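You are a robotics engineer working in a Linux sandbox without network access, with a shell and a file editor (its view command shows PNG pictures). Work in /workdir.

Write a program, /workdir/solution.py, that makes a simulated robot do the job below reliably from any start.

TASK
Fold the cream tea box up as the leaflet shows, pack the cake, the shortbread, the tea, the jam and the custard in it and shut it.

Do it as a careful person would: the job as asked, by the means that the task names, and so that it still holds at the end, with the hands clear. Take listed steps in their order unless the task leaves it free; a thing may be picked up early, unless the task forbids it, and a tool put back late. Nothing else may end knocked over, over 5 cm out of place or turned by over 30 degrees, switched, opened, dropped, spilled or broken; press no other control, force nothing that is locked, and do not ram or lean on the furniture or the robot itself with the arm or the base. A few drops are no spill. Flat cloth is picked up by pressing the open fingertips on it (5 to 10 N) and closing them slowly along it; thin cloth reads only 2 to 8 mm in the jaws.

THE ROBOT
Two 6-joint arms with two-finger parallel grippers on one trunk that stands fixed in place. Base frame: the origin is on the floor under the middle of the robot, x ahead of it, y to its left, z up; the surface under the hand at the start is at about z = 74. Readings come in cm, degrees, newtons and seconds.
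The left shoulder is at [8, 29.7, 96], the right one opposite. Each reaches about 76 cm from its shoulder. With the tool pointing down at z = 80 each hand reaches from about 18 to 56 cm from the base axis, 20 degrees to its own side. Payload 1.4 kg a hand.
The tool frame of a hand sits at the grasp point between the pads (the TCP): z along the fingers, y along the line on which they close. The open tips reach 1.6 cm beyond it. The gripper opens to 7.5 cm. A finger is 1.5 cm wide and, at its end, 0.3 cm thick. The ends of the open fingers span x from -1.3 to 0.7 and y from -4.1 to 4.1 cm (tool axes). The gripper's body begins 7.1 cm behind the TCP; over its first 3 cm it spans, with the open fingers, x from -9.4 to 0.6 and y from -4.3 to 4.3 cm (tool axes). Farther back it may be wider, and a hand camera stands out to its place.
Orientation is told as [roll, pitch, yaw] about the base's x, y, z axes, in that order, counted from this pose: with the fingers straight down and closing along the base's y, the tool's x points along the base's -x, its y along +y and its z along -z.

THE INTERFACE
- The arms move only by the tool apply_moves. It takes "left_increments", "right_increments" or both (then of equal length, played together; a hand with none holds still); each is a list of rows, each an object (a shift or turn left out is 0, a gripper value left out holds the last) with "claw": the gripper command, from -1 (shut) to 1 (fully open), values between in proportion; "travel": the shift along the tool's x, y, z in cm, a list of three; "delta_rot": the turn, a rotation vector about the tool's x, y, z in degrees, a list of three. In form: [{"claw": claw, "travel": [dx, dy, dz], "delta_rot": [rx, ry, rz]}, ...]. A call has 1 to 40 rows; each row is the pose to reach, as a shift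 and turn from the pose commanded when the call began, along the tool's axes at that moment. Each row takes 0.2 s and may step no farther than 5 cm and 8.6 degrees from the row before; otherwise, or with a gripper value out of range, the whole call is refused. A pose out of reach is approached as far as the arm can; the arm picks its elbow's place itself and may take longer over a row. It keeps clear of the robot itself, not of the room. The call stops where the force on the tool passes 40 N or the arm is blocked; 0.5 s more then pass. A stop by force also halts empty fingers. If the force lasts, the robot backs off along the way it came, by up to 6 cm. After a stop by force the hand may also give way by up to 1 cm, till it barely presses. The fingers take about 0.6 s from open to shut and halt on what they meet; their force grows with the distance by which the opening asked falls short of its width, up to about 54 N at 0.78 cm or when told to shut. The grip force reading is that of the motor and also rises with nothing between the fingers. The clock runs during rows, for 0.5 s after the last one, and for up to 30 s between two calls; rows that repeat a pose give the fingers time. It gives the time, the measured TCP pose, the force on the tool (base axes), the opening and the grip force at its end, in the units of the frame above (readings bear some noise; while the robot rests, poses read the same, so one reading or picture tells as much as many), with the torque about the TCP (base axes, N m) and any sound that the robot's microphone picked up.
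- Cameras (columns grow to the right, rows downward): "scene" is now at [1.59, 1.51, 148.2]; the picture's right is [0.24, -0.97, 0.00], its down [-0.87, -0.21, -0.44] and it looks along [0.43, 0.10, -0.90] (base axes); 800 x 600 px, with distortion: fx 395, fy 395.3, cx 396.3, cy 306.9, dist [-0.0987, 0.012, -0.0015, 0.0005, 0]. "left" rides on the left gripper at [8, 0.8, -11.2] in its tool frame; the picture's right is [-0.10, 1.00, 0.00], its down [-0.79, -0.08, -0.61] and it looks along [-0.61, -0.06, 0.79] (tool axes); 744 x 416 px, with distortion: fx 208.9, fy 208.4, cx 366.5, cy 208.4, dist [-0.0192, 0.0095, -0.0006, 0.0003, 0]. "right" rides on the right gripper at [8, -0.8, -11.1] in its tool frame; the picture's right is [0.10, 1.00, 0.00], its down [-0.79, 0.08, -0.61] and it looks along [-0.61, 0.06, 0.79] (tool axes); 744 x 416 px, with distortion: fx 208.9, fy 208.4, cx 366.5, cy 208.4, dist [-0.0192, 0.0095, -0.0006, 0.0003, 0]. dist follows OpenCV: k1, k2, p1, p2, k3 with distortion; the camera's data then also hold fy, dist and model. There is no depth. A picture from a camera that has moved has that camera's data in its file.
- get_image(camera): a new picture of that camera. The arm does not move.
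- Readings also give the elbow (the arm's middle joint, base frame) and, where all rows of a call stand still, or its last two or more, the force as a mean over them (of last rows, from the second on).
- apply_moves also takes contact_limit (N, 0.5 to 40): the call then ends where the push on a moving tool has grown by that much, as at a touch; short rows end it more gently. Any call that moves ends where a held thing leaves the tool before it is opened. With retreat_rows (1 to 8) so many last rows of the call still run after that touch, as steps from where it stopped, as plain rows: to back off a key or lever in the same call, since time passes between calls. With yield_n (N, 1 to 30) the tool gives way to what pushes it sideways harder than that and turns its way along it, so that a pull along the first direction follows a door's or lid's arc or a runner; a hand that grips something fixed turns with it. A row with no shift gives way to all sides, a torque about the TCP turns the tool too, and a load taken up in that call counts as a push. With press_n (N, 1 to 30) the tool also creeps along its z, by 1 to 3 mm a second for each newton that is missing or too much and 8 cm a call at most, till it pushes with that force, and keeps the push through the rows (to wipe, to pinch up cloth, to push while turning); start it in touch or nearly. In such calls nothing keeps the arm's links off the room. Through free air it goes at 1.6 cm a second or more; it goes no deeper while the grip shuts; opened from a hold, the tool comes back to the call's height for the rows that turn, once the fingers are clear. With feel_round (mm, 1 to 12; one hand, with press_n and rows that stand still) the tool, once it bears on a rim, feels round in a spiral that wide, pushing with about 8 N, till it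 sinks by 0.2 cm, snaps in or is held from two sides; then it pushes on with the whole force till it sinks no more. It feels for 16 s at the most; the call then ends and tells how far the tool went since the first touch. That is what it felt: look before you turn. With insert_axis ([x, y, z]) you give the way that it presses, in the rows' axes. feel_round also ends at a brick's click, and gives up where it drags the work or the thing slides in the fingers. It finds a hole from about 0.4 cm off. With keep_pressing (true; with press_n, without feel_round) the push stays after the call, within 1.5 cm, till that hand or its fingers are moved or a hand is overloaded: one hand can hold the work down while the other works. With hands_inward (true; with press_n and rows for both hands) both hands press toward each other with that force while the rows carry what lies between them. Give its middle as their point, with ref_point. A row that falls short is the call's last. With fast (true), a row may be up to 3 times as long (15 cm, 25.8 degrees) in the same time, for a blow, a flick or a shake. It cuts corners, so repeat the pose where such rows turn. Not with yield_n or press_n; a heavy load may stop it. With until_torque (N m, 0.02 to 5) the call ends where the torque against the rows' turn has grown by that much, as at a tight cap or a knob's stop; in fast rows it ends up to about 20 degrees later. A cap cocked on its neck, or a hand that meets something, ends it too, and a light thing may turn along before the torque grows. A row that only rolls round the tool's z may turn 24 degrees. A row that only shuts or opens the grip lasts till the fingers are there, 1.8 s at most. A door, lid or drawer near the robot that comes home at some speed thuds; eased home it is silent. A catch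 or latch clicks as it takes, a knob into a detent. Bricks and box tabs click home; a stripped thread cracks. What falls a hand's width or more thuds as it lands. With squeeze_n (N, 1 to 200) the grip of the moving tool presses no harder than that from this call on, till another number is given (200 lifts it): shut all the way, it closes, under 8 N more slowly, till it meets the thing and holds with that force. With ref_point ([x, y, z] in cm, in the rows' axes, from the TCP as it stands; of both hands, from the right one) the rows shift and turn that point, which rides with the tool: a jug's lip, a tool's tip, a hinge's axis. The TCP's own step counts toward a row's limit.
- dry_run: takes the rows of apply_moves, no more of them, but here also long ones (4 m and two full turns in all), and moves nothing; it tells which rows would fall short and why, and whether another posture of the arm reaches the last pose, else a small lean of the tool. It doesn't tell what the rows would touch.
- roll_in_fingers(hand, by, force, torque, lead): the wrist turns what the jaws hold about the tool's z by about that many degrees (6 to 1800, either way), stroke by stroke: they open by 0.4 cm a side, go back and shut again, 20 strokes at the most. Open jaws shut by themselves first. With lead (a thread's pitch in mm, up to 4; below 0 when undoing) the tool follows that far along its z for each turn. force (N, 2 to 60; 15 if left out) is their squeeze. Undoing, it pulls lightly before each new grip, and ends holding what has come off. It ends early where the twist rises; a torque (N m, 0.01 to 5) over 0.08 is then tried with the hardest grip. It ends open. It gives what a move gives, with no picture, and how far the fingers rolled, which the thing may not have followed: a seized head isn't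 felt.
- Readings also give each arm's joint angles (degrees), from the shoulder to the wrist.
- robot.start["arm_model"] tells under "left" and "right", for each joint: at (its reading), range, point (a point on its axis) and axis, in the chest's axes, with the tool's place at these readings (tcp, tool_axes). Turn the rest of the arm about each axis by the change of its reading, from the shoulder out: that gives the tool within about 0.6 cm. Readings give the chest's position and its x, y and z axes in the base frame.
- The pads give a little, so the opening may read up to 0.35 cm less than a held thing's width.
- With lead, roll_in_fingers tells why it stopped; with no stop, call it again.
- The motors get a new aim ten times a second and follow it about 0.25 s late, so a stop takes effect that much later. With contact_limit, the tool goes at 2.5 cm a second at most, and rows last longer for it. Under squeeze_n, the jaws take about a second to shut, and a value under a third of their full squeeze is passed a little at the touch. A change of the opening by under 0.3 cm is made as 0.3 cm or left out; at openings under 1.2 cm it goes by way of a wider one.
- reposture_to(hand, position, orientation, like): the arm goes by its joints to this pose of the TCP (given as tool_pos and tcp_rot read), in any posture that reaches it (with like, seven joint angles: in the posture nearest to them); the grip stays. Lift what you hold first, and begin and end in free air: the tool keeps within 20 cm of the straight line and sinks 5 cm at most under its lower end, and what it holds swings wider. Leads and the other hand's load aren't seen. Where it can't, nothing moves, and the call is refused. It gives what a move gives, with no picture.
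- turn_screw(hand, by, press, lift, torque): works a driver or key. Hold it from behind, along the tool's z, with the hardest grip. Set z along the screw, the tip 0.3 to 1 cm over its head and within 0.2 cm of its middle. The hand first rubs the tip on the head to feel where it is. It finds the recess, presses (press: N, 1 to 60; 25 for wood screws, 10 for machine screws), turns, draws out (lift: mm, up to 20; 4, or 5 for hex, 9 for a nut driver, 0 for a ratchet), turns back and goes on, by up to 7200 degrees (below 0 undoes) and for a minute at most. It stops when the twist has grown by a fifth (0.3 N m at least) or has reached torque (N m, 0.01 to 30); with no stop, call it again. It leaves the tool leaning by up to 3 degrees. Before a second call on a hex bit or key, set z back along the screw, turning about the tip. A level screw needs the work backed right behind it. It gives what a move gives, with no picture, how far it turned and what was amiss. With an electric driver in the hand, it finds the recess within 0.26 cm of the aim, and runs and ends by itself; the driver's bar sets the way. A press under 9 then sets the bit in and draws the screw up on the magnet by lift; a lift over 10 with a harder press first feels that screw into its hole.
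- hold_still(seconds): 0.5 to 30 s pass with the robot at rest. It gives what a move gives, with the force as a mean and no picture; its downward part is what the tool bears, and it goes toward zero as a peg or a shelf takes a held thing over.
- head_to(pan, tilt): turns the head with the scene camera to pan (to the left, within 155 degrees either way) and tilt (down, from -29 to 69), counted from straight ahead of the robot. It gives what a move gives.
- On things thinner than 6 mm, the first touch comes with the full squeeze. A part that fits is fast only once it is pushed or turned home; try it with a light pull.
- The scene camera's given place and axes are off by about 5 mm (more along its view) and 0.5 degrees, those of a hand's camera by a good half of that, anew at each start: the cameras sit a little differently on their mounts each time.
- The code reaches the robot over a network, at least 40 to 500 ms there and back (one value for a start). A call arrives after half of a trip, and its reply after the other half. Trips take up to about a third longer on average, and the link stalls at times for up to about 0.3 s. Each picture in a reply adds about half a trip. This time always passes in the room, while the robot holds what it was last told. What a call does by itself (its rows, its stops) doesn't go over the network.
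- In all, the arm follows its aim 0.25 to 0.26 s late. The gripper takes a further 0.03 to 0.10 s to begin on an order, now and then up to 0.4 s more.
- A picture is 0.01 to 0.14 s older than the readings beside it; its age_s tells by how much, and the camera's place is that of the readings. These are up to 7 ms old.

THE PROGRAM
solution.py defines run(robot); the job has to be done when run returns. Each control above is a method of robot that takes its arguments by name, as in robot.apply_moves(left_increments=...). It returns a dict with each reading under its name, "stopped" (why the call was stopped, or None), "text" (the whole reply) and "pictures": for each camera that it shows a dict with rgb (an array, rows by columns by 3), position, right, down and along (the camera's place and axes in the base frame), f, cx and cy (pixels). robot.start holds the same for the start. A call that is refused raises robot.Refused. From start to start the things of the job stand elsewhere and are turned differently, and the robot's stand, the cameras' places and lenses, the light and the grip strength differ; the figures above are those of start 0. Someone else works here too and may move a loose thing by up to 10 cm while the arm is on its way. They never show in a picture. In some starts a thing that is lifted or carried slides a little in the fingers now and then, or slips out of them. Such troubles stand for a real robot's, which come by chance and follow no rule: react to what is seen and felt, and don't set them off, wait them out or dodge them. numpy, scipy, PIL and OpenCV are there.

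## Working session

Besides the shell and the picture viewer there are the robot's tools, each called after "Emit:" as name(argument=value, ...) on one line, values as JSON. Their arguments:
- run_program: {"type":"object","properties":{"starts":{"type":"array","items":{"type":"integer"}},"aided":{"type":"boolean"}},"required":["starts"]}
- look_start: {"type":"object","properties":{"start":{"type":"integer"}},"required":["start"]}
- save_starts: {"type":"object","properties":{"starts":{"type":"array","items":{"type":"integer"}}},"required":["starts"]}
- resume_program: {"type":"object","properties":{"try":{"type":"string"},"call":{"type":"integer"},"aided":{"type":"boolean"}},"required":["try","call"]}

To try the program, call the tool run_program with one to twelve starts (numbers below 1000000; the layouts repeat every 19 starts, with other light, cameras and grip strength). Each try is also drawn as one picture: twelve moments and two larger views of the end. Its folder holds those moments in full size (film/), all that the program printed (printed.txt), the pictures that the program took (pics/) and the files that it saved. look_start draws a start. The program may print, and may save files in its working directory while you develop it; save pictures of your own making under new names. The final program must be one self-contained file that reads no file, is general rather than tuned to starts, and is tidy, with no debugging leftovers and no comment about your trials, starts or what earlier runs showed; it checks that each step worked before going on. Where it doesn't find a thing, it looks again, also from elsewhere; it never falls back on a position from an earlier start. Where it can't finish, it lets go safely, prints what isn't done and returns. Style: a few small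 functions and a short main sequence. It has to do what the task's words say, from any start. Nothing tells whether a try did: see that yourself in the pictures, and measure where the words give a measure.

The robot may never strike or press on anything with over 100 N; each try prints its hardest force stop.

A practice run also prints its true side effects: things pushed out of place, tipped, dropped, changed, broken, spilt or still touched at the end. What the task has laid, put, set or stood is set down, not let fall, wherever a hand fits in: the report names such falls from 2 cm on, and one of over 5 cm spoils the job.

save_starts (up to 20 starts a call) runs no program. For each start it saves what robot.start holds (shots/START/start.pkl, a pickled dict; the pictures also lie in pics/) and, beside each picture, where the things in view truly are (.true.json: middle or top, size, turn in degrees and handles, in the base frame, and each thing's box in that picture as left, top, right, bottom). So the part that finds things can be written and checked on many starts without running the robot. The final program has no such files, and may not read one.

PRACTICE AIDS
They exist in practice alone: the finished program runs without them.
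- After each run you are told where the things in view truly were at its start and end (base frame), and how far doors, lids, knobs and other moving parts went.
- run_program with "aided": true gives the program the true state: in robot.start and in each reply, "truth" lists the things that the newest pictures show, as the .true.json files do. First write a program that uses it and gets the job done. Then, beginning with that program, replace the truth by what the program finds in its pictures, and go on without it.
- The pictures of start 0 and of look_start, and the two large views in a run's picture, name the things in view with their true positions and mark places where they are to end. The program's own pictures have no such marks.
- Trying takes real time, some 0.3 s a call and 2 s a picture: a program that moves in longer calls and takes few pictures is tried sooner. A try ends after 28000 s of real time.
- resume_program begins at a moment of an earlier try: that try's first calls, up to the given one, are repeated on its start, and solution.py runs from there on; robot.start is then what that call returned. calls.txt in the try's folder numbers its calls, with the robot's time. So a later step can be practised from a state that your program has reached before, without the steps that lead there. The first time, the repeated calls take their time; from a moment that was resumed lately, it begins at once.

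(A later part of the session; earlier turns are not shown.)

```bash
cd /workdir; cat src/e_fold.py
```

```text
# ---------------------------------------------------------------- folding

class Bend(NamedTuple):
    """How far, how hard and how long a crease is bent, and the least angle at which it must stay."""
    end: float
    newtons: float
    seconds: float
    need: float


SIDE, WING, FLAP = Bend(150, 17, 30, 86), Bend(163, 4, 15, 90), Bend(110, 4, 0, 40)
EARS = {'front': Bend(158, 1, 4, 76), 'back': Bend(165, 1, 10, 86)}


def inspect(rig, hand, y, names, guesses, camera=-X_AXIS):
    """Draws a hand back to where it hides nothing, and measures creases. Returns the sum of their angles."""
    rig.go(hand, leaning(hand, rig.spot(1, y, 12), camera, hand.opening), 10)
    look(rig, hand, names, guesses)
    return sum(map(rig.belief.angle, names))


class Crease:
    """A level crease of a panel, with waypoints in the plane across it: out from the crease, and up."""

    def __init__(self, rig, name, along=0):
        _, point, out, outline = BLANK.PANELS[name]
        axes, lengthwise = rig.belief.box()[1], np.abs([out[1], out[0], 0])
        self.length = ((np.array(outline) - point) @ out).max() - 0.3 * (name == 'inner')
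        self.origin = rig.spot(*point, CARD / 2) + along * axes @ lengthwise
        self.out, self.camera = axes @ [*out, 0], -axes @ lengthwise
        self.outer = np.sign(frame(DOWN, self.camera)[:, 1] @ self.out)

    def way(self, place, gap, finger, roll=0, force=(0, 0)):
        """Puts a fingertip (1 the outer, -1 the inner) at a place, with the hand rolled inward by so many radians."""
        axes = frame(self.out * np.sin(roll) + DOWN * np.cos(roll), self.camera)
        return Way(self.origin + place[0] * self.out + place[1] * Z_AXIS, axes, gap,
                   np.array([0, self.outer * finger * gap / 2, 1.6]), force[0] * self.out + force[1] * Z_AXIS)

    def span(self, inner, outer, force=(0, 0)):
        """Puts both fingertips at their places."""
        gap = np.subtract(outer, inner)
        return self.way(inner, np.hypot(*gap), -1, np.arctan2(gap[1], gap[0]), force)


def polar(radius, degrees):
    return radius * np.array([np.cos(np.radians(degrees)), np.sin(np.radians(degrees))])


def pry(rig, hand, crease, start, end=54):
    """Bends a flat panel up: one finger presses behind the crease, the other catches the edge, and the hand rolls."""
    edge = polar(crease.length, start)
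    back, bite = min(2.2, 6.85 - edge[0]), min(0.9, edge[1] + 0.2)

    def stance(degrees, opening=0):
        span = polar(crease.length, degrees) + [back - 0.2, 0]
        gap, roll = np.sqrt(span @ span - bite ** 2), np.arctan2(span[1], span[0]) - np.arcsin(bite / np.hypot(*span))
        return crease.way((0.2 - back, CARD / 2), max(gap, opening), -1, roll, (0, -20))._replace(opening=opening)

    astride, pinch = crease.way((OPEN / 4 - back, CARD / 2), OPEN, -0.5, -0.03), stance(start)
    press(rig, hand, astride, 20, 7)
    rig.move(hand, [pinch._replace(opening=2 * abs(pinch.on[1]) - 0.35)], 1, 2, squeeze_n=200)
    hand.opening = 0
    rig.move(hand, [stance(degrees) for degrees in np.linspace(start + 2, end, 10)], 1.5, squeeze_n=12)
    hand.opening = float(hand.reading('opening'))
    rig.move(hand, [stance(end, OPEN), astride.pressing(20)], 1.5, squeeze_n=200)
    rig.rise(hand, 8)


def crease_over(rig, hand, crease, start, bend):
    """Pushes a raised panel over with the outer finger, first by its edge, then by its face, and holds it there."""
    edge, radius, end = polar(crease.length, start), crease.length - 1.4, bend.end
    low = np.clip(edge[1] - 1.8, 0.2, radius)

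    def face(degrees, off=0.2, push=4):
        return crease.way(polar(radius, degrees) + polar(off, degrees - 90), 3, 1, force=polar(push, degrees + 90))

    rig.reach(hand, crease.way(edge + [1.2, 1], OPEN, 1), 7)
    rig.trace(hand, [crease.way((edge[0] + 1.2, low), OPEN, 1)])
    ways = [crease.way((edge[0], low), OPEN, 1, force=(push, 0)) for push in (0, -4)]
    for degrees in np.arange(start + 8, 75, 8):
        out, up = polar(crease.length, degrees)
        ways.append(crease.way((out, min(low + up - edge[1], radius)), 5, 1, force=(-4, 2)))
    rig.move(hand, ways, 0.7)
    rig.trace(hand, [face(degrees, push=3) for degrees in (90, 100, min(end, 110))], 1)
    rig.trace(hand, [face(degrees) for degrees in np.linspace(122, end, 6) if end > 122])
    rig.move(hand, [face(end, push=bend.newtons)], 1)
    rig.wait(bend.seconds)
    rig.move(hand, [face(degrees, 0.4, 0) for degrees in np.linspace(end, 92, 5)]
             + [crease.way((1.5, up), 3, 1) for up in (radius + 1, 8)])


def fold_panel(rig, name, along, holder, bend):
    """Creases a flat panel with the right hand till it stays up at an angle, while the left one holds the card."""
    ends = itertools.count(bend.end, 6)

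    def act():
        hold(rig, rig.left, *holder)
        crease, angle = Crease(rig, name, along), max(rig.belief.angle(name), 0)
        if angle < 11:
            pry(rig, rig.right, crease, angle)
        else:
            crease_over(rig, rig.right, crease, max(angle, 15), bend._replace(end=min(next(ends), 174)))

    def check():
        aside, camera = {SIDE: (-15, -Y_AXIS), WING: (-32, -Y_AXIS), FLAP: (-34, -X_AXIS)}[bend]
        ears = [child for child in BLANK.NAMES if BLANK.PANELS[child][0] == name]
        shapes = [(angle, *[ear] * len(ears)) for angle in range(0, 115, 4)
                  for ear in ((0, -15, -30, -45) if ears and angle > 75 else (0,))]
        inspect(rig, rig.right, aside, [name] + ears, shapes, camera)
        return rig.belief.angle(name) > bend.need

    persist(rig, f'fold the {name}', act, check, 8)


def swing_ear(rig, hand, s, t, bend):
    """Swings an ear in, pinches it against its side and sets that upright again. s and t are the signs of its X and Y."""
    box = rig.belief.box()[1]
    axes = frame(DOWN * np.cos(0.58) - t * box[:, 1] * np.sin(0.58), t * box[:, 1])
    outer = np.sign(axes[:, 1] @ box[:, 0]) * s

    def way(inward, ahead, gap, finger, z=1.6, force=(0, 0)):
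        """Puts a finger's leading edge so far inward of the ear's crease, and ahead of it along the unfolded ear."""
        return Way(rig.spot(s * (9.65 - inward), t * (7.82 + ahead), z), axes, gap,
                   np.array([-0.6, outer * finger * gap / 2, 1.6]), box @ [-s * force[0], t * force[1], 0])

    def arc(degrees, radius, finger):
        ahead, inward = polar(radius, degrees) + polar(1, degrees - 90) * [0.5, 0.15]
        gap = 4 if finger > 0 else inward + np.interp(degrees, (120, 135), (3.3, 0.25))
        return way(inward, ahead, gap, finger, force=polar(bend.newtons, -degrees))

    rig.reach(hand, way(-5, 2.8, 7, 1, 6.5), 8)
    rig.trace(hand, [way(-5, 2.8, 7, 1), way(-3, 3.6, 5.5, 1)], 1)
    rig.trace(hand, [arc(degrees, 4.7, 1) for degrees in (0, 15, 30, 45, 60, 75, 90, 100, 110)], 3)
    rig.move(hand, [arc(75, 4.7, 1), arc(50, 4.9, 1), way(3, 6, 4, 1), way(1.8, 6, 5.1, -1)])
    for group in ((40, 70, 90), (105, 120), np.linspace(135, bend.end, 3)):
        rig.trace(hand, [arc(degrees, np.interp(degrees, (70, 135), (2.8, 4.2)), -1) for degrees in group], 3)
    rig.wait(bend.seconds)
    rig.move(hand, [arc(degrees, 4.2, -1).pressing(0) for degrees in (145, 130, 110, 90, 65)] + [way(3.8, 3.5, 7, -1, 8)])
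    if t > 0:
        rig.move(hand, [way(-2.6, -4, 0, 1, 8)])
        rig.trace(hand, [way(inward, -4, 0, 1, 4.1, (1, 0)) for inward in (-2.6, -1.4, -0.4)], 1)
        rig.move(hand, [way(-2, -4, 0, 1, z) for z in (4.1, 8)])


def fold_ears(rig, hand, helper, holder, end):
    """Folds in the two ears at the front or the back end."""
    t, bend = 1 if end == 'front' else -1, EARS[end]
    for s, side in ((1, 'left'), (-1, 'right')):
        name = f'{side} {end} ear'

        def act():
            hold(rig, helper, *holder)
            swing_ear(rig, hand, s, t, bend)

        persist(rig, f'fold the {name}', act, lambda: inspect(rig, hand, 16 * t, [name], range(-50, 115, 5)) > bend.need)


def scoop_front(rig, hand):
    """Scoops the front up with the outer finger and bends it over the ears."""
    crease = Crease(rig, 'front')
    rig.reach(hand, crease.way((12.3, 2), OPEN, 1, -0.7), 8)
    rig.trace(hand, [crease.way(place, OPEN, 1, -0.7) for place in ((12.3, 0.25), (11.9, -0.4))], 1)
    rig.move(hand, [crease.way((9.2, -0.4), OPEN, 1, -0.7)], 1)
    rig.move(hand, [crease.way(polar(9, degrees), OPEN - degrees / 29, 1, degrees / 290 - 0.7)
                    for degrees in (10, 20, 30, 45, 60, 75, 85)], 1.5)
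    arc = [crease.way(polar(4.1, degrees) + [0.8, 5.4], 4.5, 1, -0.4) for degrees in (115, 135, 155, 175)]
    rig.trace(hand, arc)
    rig.wait(3)
    rig.move(hand, arc[::-1] + [crease.way(place, 4.5, 1, -0.4) for place in ((4, 9), (6, 12))])


def inner_point(front, curl, off=0.2):
    """In the front crease's plane: where to push the inner wall, which is curled over by so many degrees."""
    return (polar(5.31, front) + polar(0.67, front + min(0.7 * curl, 85))
            + polar(np.interp(curl, (50, 90), (3.3, 3.9)), front + curl) + polar(off, front + curl - 90))


def roll_front(rig, hand):
    """Rolls the inner wall over the ears with the inner finger, while the outer one backs the front wall."""
    crease = Crease(rig, 'front')
    start, rest = rig.belief.angle('front'), rig.belief.angle('top') + rig.belief.angle('inner')

    def level(front, curl, off=0.2, push=0):
        place = inner_point(front, curl, off)
        gap = min(6, np.interp(curl, (110, 145), (1.4, 0.4)) - place[0]) if curl > 100 else 6
        return crease.way(place, gap, -1, force=(0, -push))

    def cupped(curl):
        place = inner_point(87, curl)
        return crease.span(place, (0.45, min(3.8, place[1])), (0, -2))

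    curls = np.arange(155, max(rest + 13, 47), -14)[::-1]
    if rest < 75:
        rig.reach(hand, level(start, rest, 2.5).shifted(Z_AXIS), 12)
        rig.trace(hand, [level(*angles) for angles in np.linspace((start, rest), (max(start, 76), max(rest + 8, 42)), 3)], 1)
        ways = [level(np.interp(curl, (60, 130), (78, 87)), curl, push=2) for curl in curls]
    else:
        behind = [crease.way(polar(4, front) + [0.3, 0], OPEN, 1, -0.75) for front in np.linspace(start, 87, 3)]
        rig.reach(hand, behind[0].shifted(3.5 * crease.out), 12)
        rig.trace(hand, behind)
        ways = [cupped(curl) for curl in np.r_[min(rest, 125), curls[:-1], 155]]
    for way in ways:
        rig.trace(hand, [way], squeeze_n=10)
        if (hand.where(way.on) - way.point)[2] > 1.6:
            raise Stopped('the inner wall is caught on the ears')


def lock_tabs(rig, hand):
    """Pinches the walls together, so that the tabs are over their slots, and wipes the inner wall down."""
    crease, clicks, hand.opening = Crease(rig, 'front'), rig.clicks, 0
    for height, squeeze in ((1.7, 8), (1.7, 18), (1.8, 30), (2, 38), (2.2, 46), (2.4, 54)):
        if hand.reading('opening') > 0.95:
            rig.move(hand, [crease.way((-0.35, height), 0, 0)], 1, 10, squeeze_n=squeeze)
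    if not 0.7 < hand.reading('opening') < 1.3:
        raise Stopped('the two walls are not together between the fingers')
    for newtons in (10, 16, 22):
        if rig.clicks == clicks:
            rig.move(hand, [crease.way((-0.35, 0.3), 0, 0, force=(0, -newtons))], 1, 3, squeeze_n=15)


def release_front(rig, hand, helper):
    """Opens the fingers wide inside the box and lifts them out, while the other hand holds the box down."""
    crease, hand.opening = Crease(rig, 'front'), float(hand.reading('opening'))
    rig.move(helper, [helper.aimed().pressing(20)])
    low, gap = hand.where()[2] - TABLE, max(hand.opening, 1.5)
    stages = ((0.4, low, gap), (0.9, low + 0.5, 7), (0.9, max(low + 2, 8), 7))
    rig.move(hand, [crease.way((out, up), gap, 1) for out, up, gap in stages], 1.5, squeeze_n=200)


def seat_tabs(rig, hand):
    """Presses the front wall's top down, so that the tabs go right home."""
    way = leaning(hand, rig.spot(0, 7.6, 5.6), rig.belief.box()[1][:, 1], 1.5)
    rig.reach(hand, way.shifted(1.2 * Z_AXIS))
    for newtons in (3, 12, 20, 26):
        rig.move(hand, [way.pressing(newtons)], 1, 3)
    rig.rise(hand, 10)


FRONT = ['front', 'top', 'inner']
FRONT_SHAPES = [(0, top, 0) for top in range(0, 30, 5)] + [(90, 90, 90)] + [
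    (front, 0.6 * curl, 0.4 * curl) for front in range(20, 91, 10) for curl in range(20, 150, 15)]


def lift_front_edge(rig, holder):
    """Pries the front's free edge off the table, so that a finger will get under it."""
    def act():
        hold(rig, rig.right, *holder)
        pry(rig, rig.left, Crease(rig, 'inner', -2.3), max(rig.belief.angle('top'), 0), 62)

    persist(rig, 'lift the front edge', act, lambda: inspect(rig, rig.left, 22, ['top'], range(0, 40, 2)) > 3.5)


def fold_front(rig, holder):
    """Raises the front wall and rolls it over the ears till its tabs click."""
    belief, hand, clicks, scoops = rig.belief, rig.left, rig.clicks, itertools.count()

    def slope():
        return sum(map(belief.angle, FRONT))

    def act():
        if slope() < 20 and next(scoops):
            lift_front_edge(rig, holder)
        hold(rig, rig.right, *holder)
        if slope() < 55:
            return scoop_front(rig, hand)
        try:
            roll_front(rig, hand)
            lock_tabs(rig, hand)
        except Stopped as why:
            print(f'Stopped while rolling the front wall over: {why}')
        release_front(rig, hand, rig.right)

    persist(rig, 'lock the front wall', act, lambda: inspect(rig, hand, 16, FRONT, FRONT_SHAPES) > 245, 9)
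    persist(rig, 'seat the tabs', lambda: seat_tabs(rig, hand),
            lambda: inspect(rig, hand, 16, FRONT, FRONT_SHAPES) > 245 and rig.clicks > clicks, 3)
    belief.lock(FRONT + ['left side', 'right side', 'left front ear', 'right front ear'])


def fold_tray(rig):
    """The leaflet's steps 2 to 5: sides up, ears in, front wall up and rolled over."""
    at_front, at_back = (-2.5, 11, -20), (-2.5, -6.8, 30)
    lift_front_edge(rig, at_back)
    for name, x in (('left side', CLOSE_IN), ('right side', FARTHER_OUT)):
        slide_box(rig, (x, FOLDING_Y), 11)
        fold_panel(rig, name, -4.5, at_front, SIDE)
    fold_ears(rig, rig.right, rig.left, at_front, 'back')
    clear_the_way(rig)
    fold_ears(rig, rig.left, rig.right, at_back, 'front')
    fold_front(rig, at_back)


LID = ['back', 'lid']
LIFTED_SHAPES = [(back, lid) for back in range(0, 40, 3) for lid in range(0, 40 - back, 6)]


def lid_point(back, lid, reach, off=0):
    """In the back crease's plane: the point so far along the lid, and so far off its outer face."""
    return polar(5.31, back) + polar(reach, back + lid) + polar(off + CARD / 2, back + lid - 90)


def lift_lid(rig, hand):
    """Takes the flap and creases the back wall with it, so that the lid stays clear of the table."""
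    hold(rig, rig.left, -2.5, 0, -20)
    crease = Crease(rig, 'back')

    def way(back, gap, depth=2.6):
        slope = min(back - 36, 35)
        return crease.way(lid_point(back, 0, 15.3, -CARD / 2) + polar(depth, slope + 90), gap, 0, np.radians(slope))

    start = max(rig.belief.angle('back'), 0)
    rig.reach(hand, way(start, 4, 6), 8)
    rig.trace(hand, [way(start, 4)])
    rig.move(hand, [way(start, 0)], rest=4, squeeze_n=8)
    rig.move(hand, [way(back, 0) for back in np.linspace(start, 64, 9)])
    rig.move(hand, [way(back, 0) for back in (55, 45, 35, 25, 18)] + [way(18, 3), way(18, 3, 7)], squeeze_n=200)


def crease_lid(rig):
    """Creases the flap, the wings and the back wall while the lid can still be pressed on the table."""
    clear_the_way(rig)
    slide_box(rig, (FARTHER_OUT, PACKING_Y), 1)
    fold_panel(rig, 'flap', -2, (-2.5, -4.5, -25), FLAP)
    for name, x in (('right wing', FARTHER_OUT), ('left wing', CLOSE_IN)):
        slide_box(rig, (x, PACKING_Y), 1)
        fold_panel(rig, name, -24.3, (-2.1, -9.3, -22, 28), WING)
    persist(rig, 'raise the back wall', lambda: lift_lid(rig, rig.right),
            lambda: inspect(rig, rig.right, -36, LID, LIFTED_SHAPES) > 13)
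```

```bash
cd /workdir; cat src/f_pack.py src/g_main.py src/dev.py src/dbg.py; cat build.py; cat s.py
```

```text
# ---------------------------------------------------------------- packing and shutting

def pack_treat(rig, treat):
    hand = rig.left
    way = pick(rig, hand, treat)
    swing = frame(DOWN, -rig.belief.box()[1][:, 0]) @ frame(DOWN, way.axes[:, 0]).T
    if put(rig, hand, treat, way._replace(point=rig.spot(*treat.berth, CARD), axes=swing @ way.axes), 7.5):
        del rig.treats[treat]


def pack(rig):
    park(rig, rig.right)
    clear_the_way(rig)
    look(rig, rig.left)
    for treat in TREATS:
        persist(rig, f'pack the {treat.name}', lambda: pack_treat(rig, treat),
                lambda: treat not in rig.treats or seek(rig, treat))
    look(rig, rig.left)


def swing_lid(rig, hand, helper):
    """Scoops the lid up and over till its wings catch behind the ears. The other hand keeps the box from sliding."""
    front, back = Crease(rig, 'front'), Crease(rig, 'back')

    def way(wall, lid, off=0.3):
        roll = np.interp(wall + lid, (40, 100, 160), (-0.9, -0.7, -0.65))
        return back.way(lid_point(wall, lid, np.interp(wall + lid, (40, 100), (12, 7.5)), off), 0, 0, roll)

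    rig.go(helper, front.way((2.5, 3.5), 0, 0, -0.7), 9)
    rig.settle(helper, front.way((0.6, 3.5), 0, 0, -0.7))
    rig.go(hand, back.way((23.5, 1.2), 0, 0, -0.9), 16)
    rig.move(hand, [back.way((18.5, 1.2), 0, 0, -0.9), way(15, 0, 3), way(30, 3, 2.5), way(45, 5, 1.2),
                    way(60, 8), way(75, 11), way(88, 15)])
    rig.trace(hand, [way(89, 30), way(89, 45)])
    rig.trace(hand, [way(89, 56), way(89, 64), way(89, 68, 0.1)], 1)


def tuck_flap(rig, hand, helper):
    """Cups the lid's corner, bends the flap in behind the front wall and presses the lid home."""
    front, back = Crease(rig, 'front'), Crease(rig, 'back')

    def cup(lid, flap, off=0, newtons=0):
        corner = lid_point(89, lid, 15.3, -CARD / 2) * [-1, 1] - [16.3, 0]
        top = corner + polar(-2, 91 - lid) + polar(CARD / 2 + off, 181 - lid)
        face = corner + polar(2.7, 91 - lid - flap) + polar(CARD / 2 + off, 181 - lid - flap)
        return front.span(top, face, (-newtons, 0))

    rig.move(hand, [front.way((5, 4), 0, 0, -0.7), front.way((6, 12), 2, 0, -0.5), cup(64, 55, 2)])
    rig.settle(hand, cup(68, 55, 1.5))
    rig.trace(hand, [cup(69, 55)], 1, 1)
    rig.move(helper, [helper.aimed().shifted(1.5 * Z_AXIS), back.way((2.5, 7), 0, 0, -0.5), back.way((1.5, 4), 0, 0, -0.5)])
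    rig.settle(helper, back.way((1.5, 4), 0, 0, -0.5))
    rig.trace(helper, [back.way((-0.3, 4.2), 0, 0, -0.5, (-2, 0))], 1, 1)
    rig.trace(hand, [cup(*angles, newtons=2) for angles in
                     ((68, 75), (68, 95), (68, 108), (68, 118), (75, 116), (81, 112))], 1, 1)
    rig.trace(hand, [front.span(top, face, (0, -2)) for top, face in
                     (((-3.8, 7.0), (-1.4, 5.5)), ((-3.9, 6.2), (-0.7, 5.5)), ((-3.9, 5.7), (1.0, 5.5)),
                      ((-3.5, 5.3), (1.4, 4.6)))], 1, 1)
    rig.rise(hand, 12)
    rig.move(helper, [back.way((3, 8), 0, 0, -0.5)])


LID_SHAPES = [(back, lid) for back in range(20, 91, 10) for lid in range(0, 91, 10)] + [(88, 75), (88, 86)]


def shut(rig):
    """The leaflet's steps 6 to 8: back wall up, wings and flap in, lid shut."""
    def slope():
        return sum(map(rig.belief.angle, LID))

    def act():
        if slope() < 168:
            swing_lid(rig, rig.right, rig.left)
            tuck_flap(rig, rig.left, rig.right)
        else:
            press(rig, rig.left, leaning(rig.left, rig.spot(0, 5.8, 5.6), -X_AXIS), 8, 12)

    def check():
        park(rig, rig.right)
        rig.belief.expect('flap', 88, 5)
        inspect(rig, rig.left, 17, LID, LID_SHAPES)
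        return slope() > 177.5

    persist(rig, 'shut the lid', act, check)


# ---------------------------------------------------------------- the job

def run(robot):
    rig = Rig(robot)
    steps = [get_ready, fold_tray, crease_lid, pack, shut]
    try:
        while steps:
            steps[0](rig)
            steps.pop(0)
        park(rig, *rig.hands)
        print('The box is folded, packed and shut.')
    except (GiveUp, Stopped, robot.Refused) as why:
        let_go(rig)
        print(f'Gave up: {why}. Not done:', ', '.join(step.__name__.replace('_', ' ') for step in steps))


# ---- development helpers
import pickle, base64, zlib, time, sys
np.set_printoptions(suppress=True, precision=1, linewidth=250)
TRUTH, CALLS, LAST, DEV = {}, [0], {}, dict(depth=0, index=0, cheat=False, stop=999, first=0, quiet=False, t0=time.time())
def log(*a, show=False):
    text = re.sub(r'\[ ', '[', re.sub(r' +', ' ', ' '.join(map(str, a)))).replace(' ]', ']')
    if not DEV['quiet']: open('moves.log', 'a').write(text + '\n')
    if show: open('steps.log', 'a').write(text + '\n')
_print, DEV_LINE = print, sys._getframe().f_lineno - 12
def print(*a, **k):
    _print(*a, **k)
    if 'live' in DEV: log('>>', *a, show=True)
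class Spy:
    def __init__(s, robot, calls=0):
        s.r, s.start = robot, robot.start; CALLS[0] = calls; s.eat(robot.start)
    def eat(s, r):
        for t in r.get('truth', []) or []: TRUTH[t['name'].replace('cream tea box ', '')] = {**t, 'call': CALLS[0]}
    def __getattr__(s, name):
        f = getattr(s.r, name)
        if not callable(f) or name == 'Refused': return f
        def g(**kw):
            r = f(**kw); CALLS[0] += 1; s.eat(r)
            if name not in ('get_image', 'dry_run'):
                ex = [l for l in r['text'].split('\n') if l and not l.startswith(('left_', 'right_', 'chest', 'head', 'clock', 'left joints allow', 'right joints allow', 'stops so far'))]
                if ex: log('   !!', CALLS[0], where(), *[e.replace('; the commanded pose is now the measured one', '').replace(', approached as far as the arm can', '').replace(' (the readings are from after the stop)', '') for e in ex], show=True)
            return r
        return g
def where():
    f = sys._getframe()
    while f and (f.f_code.co_filename != where.__code__.co_filename or f.f_lineno >= DEV_LINE or f.f_code.co_name in ('play', 'move', 'trace', 'settle', 'reach', 'go', 'rise', 'wait', 'note', 'press', '<lambda>', 'resync')): f = f.f_back
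    return f'{f.f_code.co_name}+{f.f_lineno - f.f_code.co_firstlineno}' if f else '?'
TN = {'front': 'front wall', 'top': 'wall top', 'inner': 'inner wall', 'back': 'back wall', 'flap': 'lid flap', 'left wing': 'left lid wing', 'right wing': 'right lid wing'}
def tget(name): return TRUTH.get(TN.get(name, name)) or TRUTH.get(name)
def tang(name): return None if tget(name) is None else tget(name)['now']
def tpose():
    b = TRUTH['cream tea box']; return np.array([*b['centre'][:2], np.radians(b['yaw'] % 360 - 180)])
ab = lambda k: ''.join(w[0] for w in k.split()).upper() if ' ' in k else k
def changes():
    if 'cream tea box' not in TRUTH: return []
    box = TRUTH['cream tea box']; out = []
    if np.abs((tpose() - LAST.get('pose', 0)) * [1, 1, 10]).max() > .15: out += [str(tpose() * [1, 1, 57.3])]; LAST['pose'] = tpose()
    if box['tilt'] or box['centre'][2] > 74.35: out += [f"TILT {box['tilt']} z {box['centre'][2]}"]
    for n in BLANK.NAMES[1:]:
        if tang(n) is not None and abs(tang(n) - LAST.get(n, 0)) > (.4 if n in FRONT and tang('inner') > 80 else 1.5): out += [f'{ab(n)}:{tang(n):.0f}']; LAST[n] = tang(n)
    for t in TREATS:
        if t.name in TRUTH:
            c = np.array(TRUTH[t.name]['centre'])
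            if np.abs(c - LAST.get(t.name, 0)).max() > .3: out += [t.name[:3], c, f"tilt{TRUTH[t.name]['tilt']}" if TRUTH[t.name]['tilt'] else '']; LAST[t.name] = c
    return out
def compare(rig, names=()):
    b = rig.belief
    if 'cream tea box' not in TRUTH: return [b.x[:3] * [1, 1, 57.3]] + [f'{ab(n)}:{b.angle(n):.0f}' for n in names]
    stale = lambda n: '?' if tget(n)['call'] < CALLS[0] - 1 else ''
    return [tpose() * [1, 1, 57.3], 'err', (b.x[:3] - tpose()) * [1, 1, 57.3]] + [f'{ab(n)}:{tang(n):.0f}{stale(n)}/{b.angle(n):.0f}' for n in BLANK.NAMES[1:] if tang(n) is not None and (n in names or abs(tang(n) - b.angle(n)) > 7)]
def tips(rig, hand, tag=''):
    o, B = rig.belief.box(); w = float(hand.reading('opening')); a = hand.aimed()
    log(CALLS[0], tag, hand.side[0], 'aim', (a.point - o) @ B, 'tips', *[(hand.where([0, k * w / 2, 1.6]) - o) @ B for k in ((1, -1) if w > .5 else (0,))], 'F', (hand.reading('wrist_force') @ B).round(), 'w', w, hand.reading('gripper_force'), '|', *changes())
def frozen(rig):
    rig.belief.readings = {k: v for k, v in rig.belief.readings.items() if k not in ('pictures', 'text', 'truth')}
    robot, rig.robot = rig.robot, None
    def plain(o):
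        if isinstance(o, (Rig, Hand, Belief, Chain)): return ('obj', type(o).__name__, id(o), {k: plain(v) for k, v in o.__dict__.items()})
        if isinstance(o, Treat): return ('treat', o.name)
        if isinstance(o, dict): return {plain(k): plain(v) for k, v in o.items()}
        if isinstance(o, tuple) and hasattr(o, '_fields'): return ('nt', type(o).__name__, [plain(v) for v in o])
        if isinstance(o, tuple): return tuple(map(plain, o))
        return o
    d = pickle.dumps((plain(rig), CALLS[0], TRUTH)); rig.robot = robot; return d
def thaw(data):
    seen = {}
    def rich(o):
        tag = o[0] if isinstance(o, tuple) and o and isinstance(o[0], str) else ''
        if tag == 'obj':
            if o[2] not in seen:
                seen[o[2]] = x = object.__new__(globals()[o[1]]); x.__dict__.update({k: rich(v) for k, v in o[3].items()})
            return seen[o[2]]
        if tag == 'treat': return next(t for t in TREATS if t.name == o[1])
        if tag == 'nt': return globals()[o[1]](*[rich(v) for v in o[2]])
        if isinstance(o, dict): return {rich(k): rich(v) for k, v in o.items()}
        if isinstance(o, tuple): return tuple(map(rich, o))
        return o
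    p, calls, truth = pickle.loads(data); return rich(p), calls, truth
def begin(robot):
    DEV.update(live=1, depth=0, index=0, first=0)
    if 'SAVED' not in globals() or robot.start['clock'] < .1: return _Rig(Spy(robot))
    DEV['first'], data = SAVED[min(SAVED, key=lambda c: abs(c - robot.start['clock']))]
    rig, calls, truth = thaw(zlib.decompress(base64.b64decode(data))); TRUTH.update(truth); rig.robot = Spy(robot, calls)
    return rig
_Rig, _picture, _move, _look, _run = Rig, Rig.picture, Rig.move, look, run
def picture(rig, name):
    pic = rig.robot.get_image(camera=name)['pictures'][name]
    open(f'shot_{CALLS[0]:04d}_{name}.pkl', 'wb').write(pickle.dumps((name, {**pic, 'rgb': cv2.imencode('.png', pic['rgb'])[1]}, frozen(rig))))
    return rig.belief.view(name, pic)
def move(rig, hand, *a, **k):
    try: _move(rig, hand, *a, **k)
    finally: tips(rig, hand, where())
Rig.picture, Rig.move = picture, move
def load_shot(f):
    name, pic, fr = pickle.load(open(f, 'rb')); pic['rgb'] = cv2.imdecode(pic['rgb'], 1); rig, calls, truth = thaw(fr)
    TRUTH.clear(); TRUTH.update(truth); CALLS[0] = calls; return rig, name, pic
def look(rig, hand, names=(), guesses=()):
    before = frozen(rig); first = CALLS[0]; _look(rig, hand, names, guesses); b = rig.belief
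    pickle.dump((first, CALLS[0], hand.side, names, list(guesses), before), open(f'look_{CALLS[0]:04d}.pkl', 'wb'))
    log('  look', CALLS[0], f'{b.share:.2f}', *compare(rig, names), show=True)
    if DEV['cheat']:
        for n in BLANK.NAMES[1:]:
            if tang(n) is not None and tget(n)['call'] >= CALLS[0] - 1 and abs(tang(n) - b.angle(n)) > 5: b.expect(n, tang(n), 2)
class Enough(Exception): pass
def stage(f):
    def g(rig, *a, **k):
        if DEV['depth'] == 0:
            DEV['index'] += 1; i = DEV['index']
            if i < DEV['first']: return None
            open(f'mark_{i:02d}.pkl', 'wb').write(frozen(rig))
            if i >= DEV['stop']: raise Enough
        if DEV['depth'] == 0 and f.__name__ not in ('park', 'calibrate', 'feel', 'look') or f.__name__ == 'persist':
            log(f"#{DEV['index']}", a[0] if a and isinstance(a[0], str) else f.__name__, f"c{CALLS[0]} t{rig.belief.readings['clock']:.0f}", show=True)
        DEV['depth'] += 1
        try: return f(rig, *a, **k)
        finally: DEV['depth'] -= 1
    return g
for _n in ('find_box', 'calibrate', 'park', 'clear_the_way', 'slide_box', 'feel', 'look', 'persist'): globals()[_n] = stage(globals()[_n])
def run(robot):
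    global Rig
    rig = begin(robot)
    class Given(_Rig):
        def __new__(cls, robot):
            global Rig
            Rig = _Rig; return rig
    Rig = Given
    try: _run(robot)
    except Enough: pass
    log('end', CALLS[0], f"t{rig.belief.readings['clock']:.0f} real {time.time() - DEV['t0']:.0f} cpu {time.process_time():.0f}", *compare(rig), show=True)
import pickle,json,time
from PIL import Image
np.set_printoptions(suppress=True,precision=2,linewidth=170)
def overlay(b,cam,zoom=1,crop=None):
    b.seat(cam);e=Edges(cam,b.placed(),np.ones(15,bool));im=(cam.rgb*(0.75+.25*cam.free[...,None])).astype(np.uint8)
    im=cv2.resize(im,None,fx=zoom,fy=zoom,interpolation=cv2.INTER_CUBIC)
    if len(e.kind):
        f,t=e.search(np.full(len(e.kind),3.))
        for uv,k,ff,tt in zip(e.uv,e.kind,f,t):
            c=[(0,255,0),(0,120,255),(255,0,255),(255,255,0)][k] if tt>.1 and abs(ff)<1.5 else (255,0,0)
            cv2.circle(im,tuple(np.round((uv+.5)*zoom-.5).astype(int)),1,c,-1)
    return im
import glob
def load_look(f):
    first,last,side,names,guesses,before=pickle.load(open(f,'rb'));d=f.rsplit('/',1)[0];cams=[]
    shots=[load_shot(g) for c in range(first+1,last+1) for g in glob.glob(f'{d}/shot_{c:04d}_*.pkl')]
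    rig=thaw(before)[0];return rig,names,guesses,[(n,p) for _,n,p in shots]
def truthful(rig):
    for n in BLANK.NAMES[1:]:
        if tang(n) is not None: rig.belief.expect(n,tang(n),1)
def sheet(tiles,cols,name='v/a.png'):
    h=max(t.shape[0] for t in tiles);w=max(t.shape[1] for t in tiles);tiles=[np.pad(t,((0,h-t.shape[0]),(0,w-t.shape[1]),(0,0))) for t in tiles]
    while len(tiles)%cols: tiles.append(tiles[0]*0)
    Image.fromarray(np.vstack([np.hstack(tiles[i:i+cols]) for i in range(0,len(tiles),cols)])).save(name)
def redo(rig,names,guesses):
    global find_box
    kept,find_box=find_box,lambda *a:None
    _look(rig,rig.left,names,guesses);find_box=kept
"""build.py [key=value ...] [RUN:START:MARK ...] [EXP]: writes solution.py (and m.py); 'final' writes the clean one"""
import sys,glob,base64,zlib,pickle,os
core=''.join(open(f).read() for f in sorted(glob.glob('src/[a-z]_*.py')))
dev=open('src/dev.py').read()
open('m.py','w').write(core+dev+open('src/dbg.py').read())
if sys.argv[1:]==['final']: open('solution.py','w').write(core)
elif len(sys.argv)>1:
    out=core+dev;saved={}
    for a in sys.argv[1:]:
        if '=' in a: k,v=a.split('=');out+=f"DEV[{k!r}] = {v}\n"
        elif ':' in a:
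            r,s,i=map(int,a.split(':'));d=f'runs/{r:03d}_start{s}';data=open(f'{d}/mark_{i:02d}.pkl','rb').read();p,call,_=pickle.loads(data)
            saved[p[3]['belief'][3]['readings']['clock']]=i,base64.b64encode(zlib.compress(data));print('resume',d[5:],'call',call)
        else: out+=open(f'ex/{a}.py').read()
    open('solution.py','w').write(out+(f"SAVED={saved!r}\n" if saved else ''))
"""s.py RUN [START ...]: brief per-start account; with starts the steps log from a mark on"""
import sys,glob,re,os
run=int(sys.argv[1])
for d in sorted(glob.glob(f'runs/{run:03d}_start*'),key=lambda d:int(d.split('start')[1])):
    if not os.path.exists(d+'/steps.log'): print(d,'no log'); continue
    L=open(d+'/steps.log').read().split('\n'); out=[]; cur=None
    for l in L:
        if l.startswith('#'):
            m=re.match(r'#(\d+) (.*) c(\d+) t',l); cur=[m[1],m[2],m[3],[]]; out.append(cur)
        elif l.startswith(' look') and cur: cur[3].append(l)
        elif (l.startswith('>>') or l.startswith(' !!')) and cur: cur[3].append(l)
    print('==',d[5:],[l for l in L if l.startswith('end')][:1] and [l for l in L if l.startswith('end')][0][:40])
    for i,name,c,ls in out:
        looks=[l for l in ls if l.startswith(' look')]; other=[l for l in ls if not l.startswith(' look') and 'click' not in l and 'left the tool' not in l]
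        usual=2 if re.search('side|wing|flap|front wall',name) else 1
        bad=[l for l in looks if any(abs(int(a)-int(b))>12 and n not in('top','inner') for n,a,b in re.findall(r'(\w+):(-?\d+)/(-?\d+)',l))]
        if len(looks)>usual or other or bad:
            print(f' #{i} {name} c{c}:',' | '.join(' '.join(re.findall(r'\w+:-?\d+\??/-?\d+',l)[:3]) or re.search(r'\[.*?\]',l)[0] for l in looks))
            for l in dict.fromkeys(other): print('    ',l[:150])
```

```bash
cd /workdir; cat src/a_geo.py
```

```text
"""Folds the cream tea box, packs it and shuts it.

Lengths are in cm. The box's own frame has its origin on the table under the middle of the
floor panel, with X toward the box's left side, Y toward its front wall and Z up.
"""
import itertools
import re
from typing import NamedTuple

import cv2
import numpy as np
from scipy.spatial.transform import Rotation

TABLE = 74.0
CARD = 0.3
X_AXIS, Y_AXIS, Z_AXIS = np.eye(3)
DOWN = -Z_AXIS
OPEN = 7.5
TIP = np.array([0, 0, 1.6])


class GiveUp(Exception):
    """The job can't be finished."""


class Stopped(Exception):
    """A move was stopped or could not be followed."""


# ---------------------------------------------------------------- geometry

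def unit(v):
    v = np.asarray(v, float)
    return v / np.linalg.norm(v, axis=-1, keepdims=True)


def turn(rotvec):
    """The rotation matrix of a rotation vector in radians."""
    angle = np.sqrt(rotvec[0] ** 2 + rotvec[1] ** 2 + rotvec[2] ** 2)
    if angle < 1e-9:
        return np.eye(3)
    x, y, z = np.asarray(rotvec) / angle
    k = np.array([[0, -z, y], [z, 0, -x], [-y, x, 0]])
    return np.eye(3) + np.sin(angle) * k + (1 - np.cos(angle)) * k @ k


def spin(axis, degrees):
    return turn(np.asarray(axis, float) * np.radians(degrees))


def rotvec_of(matrix):
    return Rotation.from_matrix(matrix).as_rotvec()


def frame(z, x):
    """Tool axes with the fingers along z and the camera's side as near to x as can be."""
    z = unit(z)
    x = unit(x - z * np.dot(x, z))
    return np.c_[x, np.cross(z, x), z]


def tool_axes(roll_pitch_yaw):
    return Rotation.from_euler('xyz', roll_pitch_yaw, degrees=True).as_matrix() @ np.diag([-1., 1, -1])


class Chain:
    """One arm's kinematics."""
    JOINTS = [0, 1, 3, 4, 5, 6]

    def __init__(self, start, side):
        model, chest = start['arm_model'][side], np.round(start['chest position'], 1)
        self.home = np.radians(model['at'])[self.JOINTS]
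        self.low, self.high = np.radians(model['range'])[self.JOINTS].T
        self.points = np.array(model['point'])[self.JOINTS] + chest
        self.axes = unit(np.array(model['axis'])[self.JOINTS])
        self.tcp = np.array(model['tcp']) + chest
        self.tool = Rotation.from_matrix(np.array(model['tool_axes']).T).as_matrix()

    def forward(self, q):
        """The TCP, the tool's axes, and a point on and the axis of each joint."""
        rot, shift, points, axes = np.eye(3), np.zeros(3), [], []
        for point, axis, angle in zip(self.points, self.axes, q - self.home):
            points.append(rot @ point + shift)
            axes.append(rot @ axis)
            rot = rot @ turn(axis * angle)
            shift = points[-1] - rot @ point
        return rot @ self.tcp + shift, rot @ self.tool, np.array(points), np.array(axes)

    def guess(self, pos, rot):
        """Joint angles from which to seek a pose."""
        out = pos - rot @ [4.4, 0, 18] - self.points[0]
        q = np.r_[np.arctan2(out[1], out[0]) * self.axes[0, 2], np.radians([30, 70, 80, 90, 0])]
        _, tool, _, axes = self.forward(q)
        q[5] = np.arctan2(np.cross(tool[:, 0], rot[:, 0]) @ axes[5], tool[:, 0] @ rot[:, 0])
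        return q

    def inverse(self, pos, rot, q, error):
        """The joint angles near q for a pose of the TCP, and by how much they miss it."""
        for _ in range(40):
            tcp, tool, points, axes = self.forward(q)
            miss = np.r_[pos - tcp, 20 * rotvec_of(rot @ tool.T)]
            if np.abs(miss).max() < 0.005:
                break
            jac = np.c_[np.cross(axes, tcp - points), 20 * axes].T
            step = np.linalg.solve(jac.T @ jac + 0.05 * np.eye(6), jac.T @ miss)
            q = np.clip(q + step * min(1, 0.4 / np.abs(step).max()), self.low + error, self.high + error)
        return q, np.abs(miss).max()


def block(xs, ys, zs):
    return np.array([(x, y, z) for x in xs for y in ys for z in zs], float)


def hand_shape(opening):
    """The corners of the hand's convex parts, in tool axes."""
    parts = []
    for sign in (1, -1):
        blade = np.vstack([block((-0.6, 0.6), (0, 0.3), [1.6]), block((-3.4, 0.6), (0, 1.4), [-1.6]),
                           block((-5.6, 0.6), (0, 2.6), [-3.8]), block((-5.6, 0.6), (0, 3.0), [-5.5])])
        root = np.vstack([block((-9.4, 0.6), (0, 3.6), (-7.1, -5.4)), block([-5.6], (0, 2.6), [-3.8])])
        parts += [(part + [0, opening / 2, 0]) * [1, sign, 1] for part in (blade, root)]
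    return parts + [block((-9.4, 0.6), (-4.3, 4.3), (-10.1, -7.1)), block((-7.6, -1.4), (-3, 3), (-20, -10.1)),
                    block((-1.4, 10), (-2.2, 2.2), (-14.2, -10.6))]


# ---------------------------------------------------------------- the blank

def both_halves(half):
    return half + [(-x, y) for x, y in half[::-1]]


def blank_panels():
    """For each panel: its parent, a point on its crease, the way out from there, its outline."""
    panels = {
        'floor': (None, (0, 0), (0, 0), both_halves([(9.65, -8.15), (9.65, 8.15)])),
        'front': ('floor', (0, 8.15), (0, 1), both_halves([(9.65, 8.15), (9.7, 13.46)])),
        'top': ('front', (0, 13.46), (0, 1), both_halves([(9.4, 13.46), (9.4, 14.13)])),
        'inner': ('top', (0, 14.13), (0, 1), both_halves(
            [(9.35, 14.13), (9.1, 19.1), (6.9, 19.1), (6.8, 19.4), (3.6, 19.4), (3.5, 19.1)])),
        'back': ('floor', (0, -8.15), (0, -1), both_halves([(9.6, -8.15), (9.6, -13.46)])),
        'lid': ('back', (0, -13.46), (0, -1), both_halves([(9.2, -13.46), (9.2, -28.76)])),
        'flap': ('lid', (0, -28.76), (0, -1), both_halves([(8.75, -28.76), (7.55, -33.25)]))}
    side = [(9.65, -7.82), (14.97, -7.82), (14.97, 7.82), (9.65, 7.82)]
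    ear = [(9.95, 7.82), (14.8, 7.82), (14.8, 11.9), (13.75, 13.65), (9.95, 13.65)]
    wing = [(9.2, -14.1), (10.2, -14.4), (11.2, -15.2), (12.4, -16.7), (13.7, -19.1), (13.7, -26.4), (9.2, -28.1)]
    for s, name in ((1, 'left'), (-1, 'right')):
        panels[name + ' side'] = ('floor', (s * 9.65, 0), (s, 0), np.array(side) * [s, 1])
        panels[name + ' front ear'] = (name + ' side', (0, 7.82), (0, 1), np.array(ear) * [s, 1])
        panels[name + ' back ear'] = (name + ' side', (0, -7.82), (0, -1), np.array(ear) * [s, -1])
        panels[name + ' wing'] = ('lid', (s * 9.2, 0), (s, 0), np.array(wing) * [s, 1])
    return panels


class Blank:
    """The card as hinged panels, with the edges and lines that a camera can see on it."""
    PANELS = blank_panels()
    NAMES = list(PANELS)
    SCALE, CORNER = 20, np.array([-18, -36])

    def __init__(self):
        self.labels = np.full((58 * self.SCALE, 36 * self.SCALE), -1, np.int16)
        self.moved_by = np.eye(len(self.NAMES), dtype=bool)
        edges = []
        lines = [(0, (s * 3.7, 7.45), (s * 7.0, 7.45)) for s in (1, -1)]
        for i, (parent, point, out, outline) in enumerate(self.PANELS.values()):
            outline = np.array(outline, float)
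            cv2.fillPoly(self.labels, [np.int32((outline - self.CORNER) * self.SCALE)], i)
            edges += [(i, a, b) for a, b in zip(outline, np.roll(outline, -1, 0))]
            if parent:
                self.moved_by[i] |= self.moved_by[self.NAMES.index(parent)]
                if self.NAMES[i] not in ('top', 'inner'):
                    lines.append((i, *outline[np.abs((outline - point) @ out) < 0.01]))
        samples = [(i, is_line, *point, *unit(np.subtract(b, a)))
                   for is_line, group in enumerate((edges, lines)) for i, a, b in group
                   for point in self.along(np.array(a), np.array(b))]
        samples = np.array(samples)
        self.panel, self.is_line = samples[:, 0].astype(int), samples[:, 1] > 0
        self.point, self.tangent = (np.c_[samples[:, k:k + 2], np.zeros(len(samples))] for k in (2, 4))
        aside = np.cross(self.tangent, Z_AXIS)
        left, right = (self.label_at((self.point + k * aside)[:, :2]) < 0 for k in (0.12, -0.12))
        self.cut_face = aside * (left * 1.0 - right)[:, None]

    @staticmethod
    def along(a, b):
        count = int(np.linalg.norm(b - a) / 0.7)
        return [a + (b - a) * (k + 0.5) / count for k in range(count)]

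    def place(self, pose, angles):
        """Each panel's rotation and shift from the flat drawing, and its crease's point and axis."""
        rots, shifts = [turn(Z_AXIS * pose[2])], [np.array([pose[0], pose[1], TABLE + CARD / 2])]
        pivots, axes = [shifts[0]], [Z_AXIS]
        for (parent, point, out, _), angle in zip(list(self.PANELS.values())[1:], angles):
            k, point, axis = self.NAMES.index(parent), np.array([*point, 0]), np.array([out[1], -out[0], 0])
            pivots.append(rots[k] @ point + shifts[k])
            axes.append(rots[k] @ axis)
            rots.append(rots[k] @ turn(axis * angle))
            shifts.append(pivots[-1] - rots[-1] @ point)
        return np.array(rots), np.array(shifts), np.array(pivots), np.array(axes)

    def label_at(self, flat):
        cells = np.clip((flat - self.CORNER) * self.SCALE, 0, np.array(self.labels.shape[::-1]) - 1).astype(int)
        return self.labels[cells[..., 1], cells[..., 0]]

    def cast(self, rots, shifts, eye, rays):
        """The first panel on each ray (-1 for none), and how far away it is."""
        starts = np.einsum('pji,pj->pi', rots, eye - shifts)[:, None]
        rays = rays @ rots
        far = -starts[..., 2] / np.where(np.abs(rays[..., 2]) < 1e-6, 1e-6, rays[..., 2])
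        labels = self.label_at(starts[..., :2] + rays[..., :2] * far[..., None])
        far[(labels != np.arange(len(rots))[:, None]) | (far < 0)] = np.inf
        return np.where(np.isfinite(far.min(0)), far.argmin(0), -1), far.min(0)


BLANK = Blank()
```

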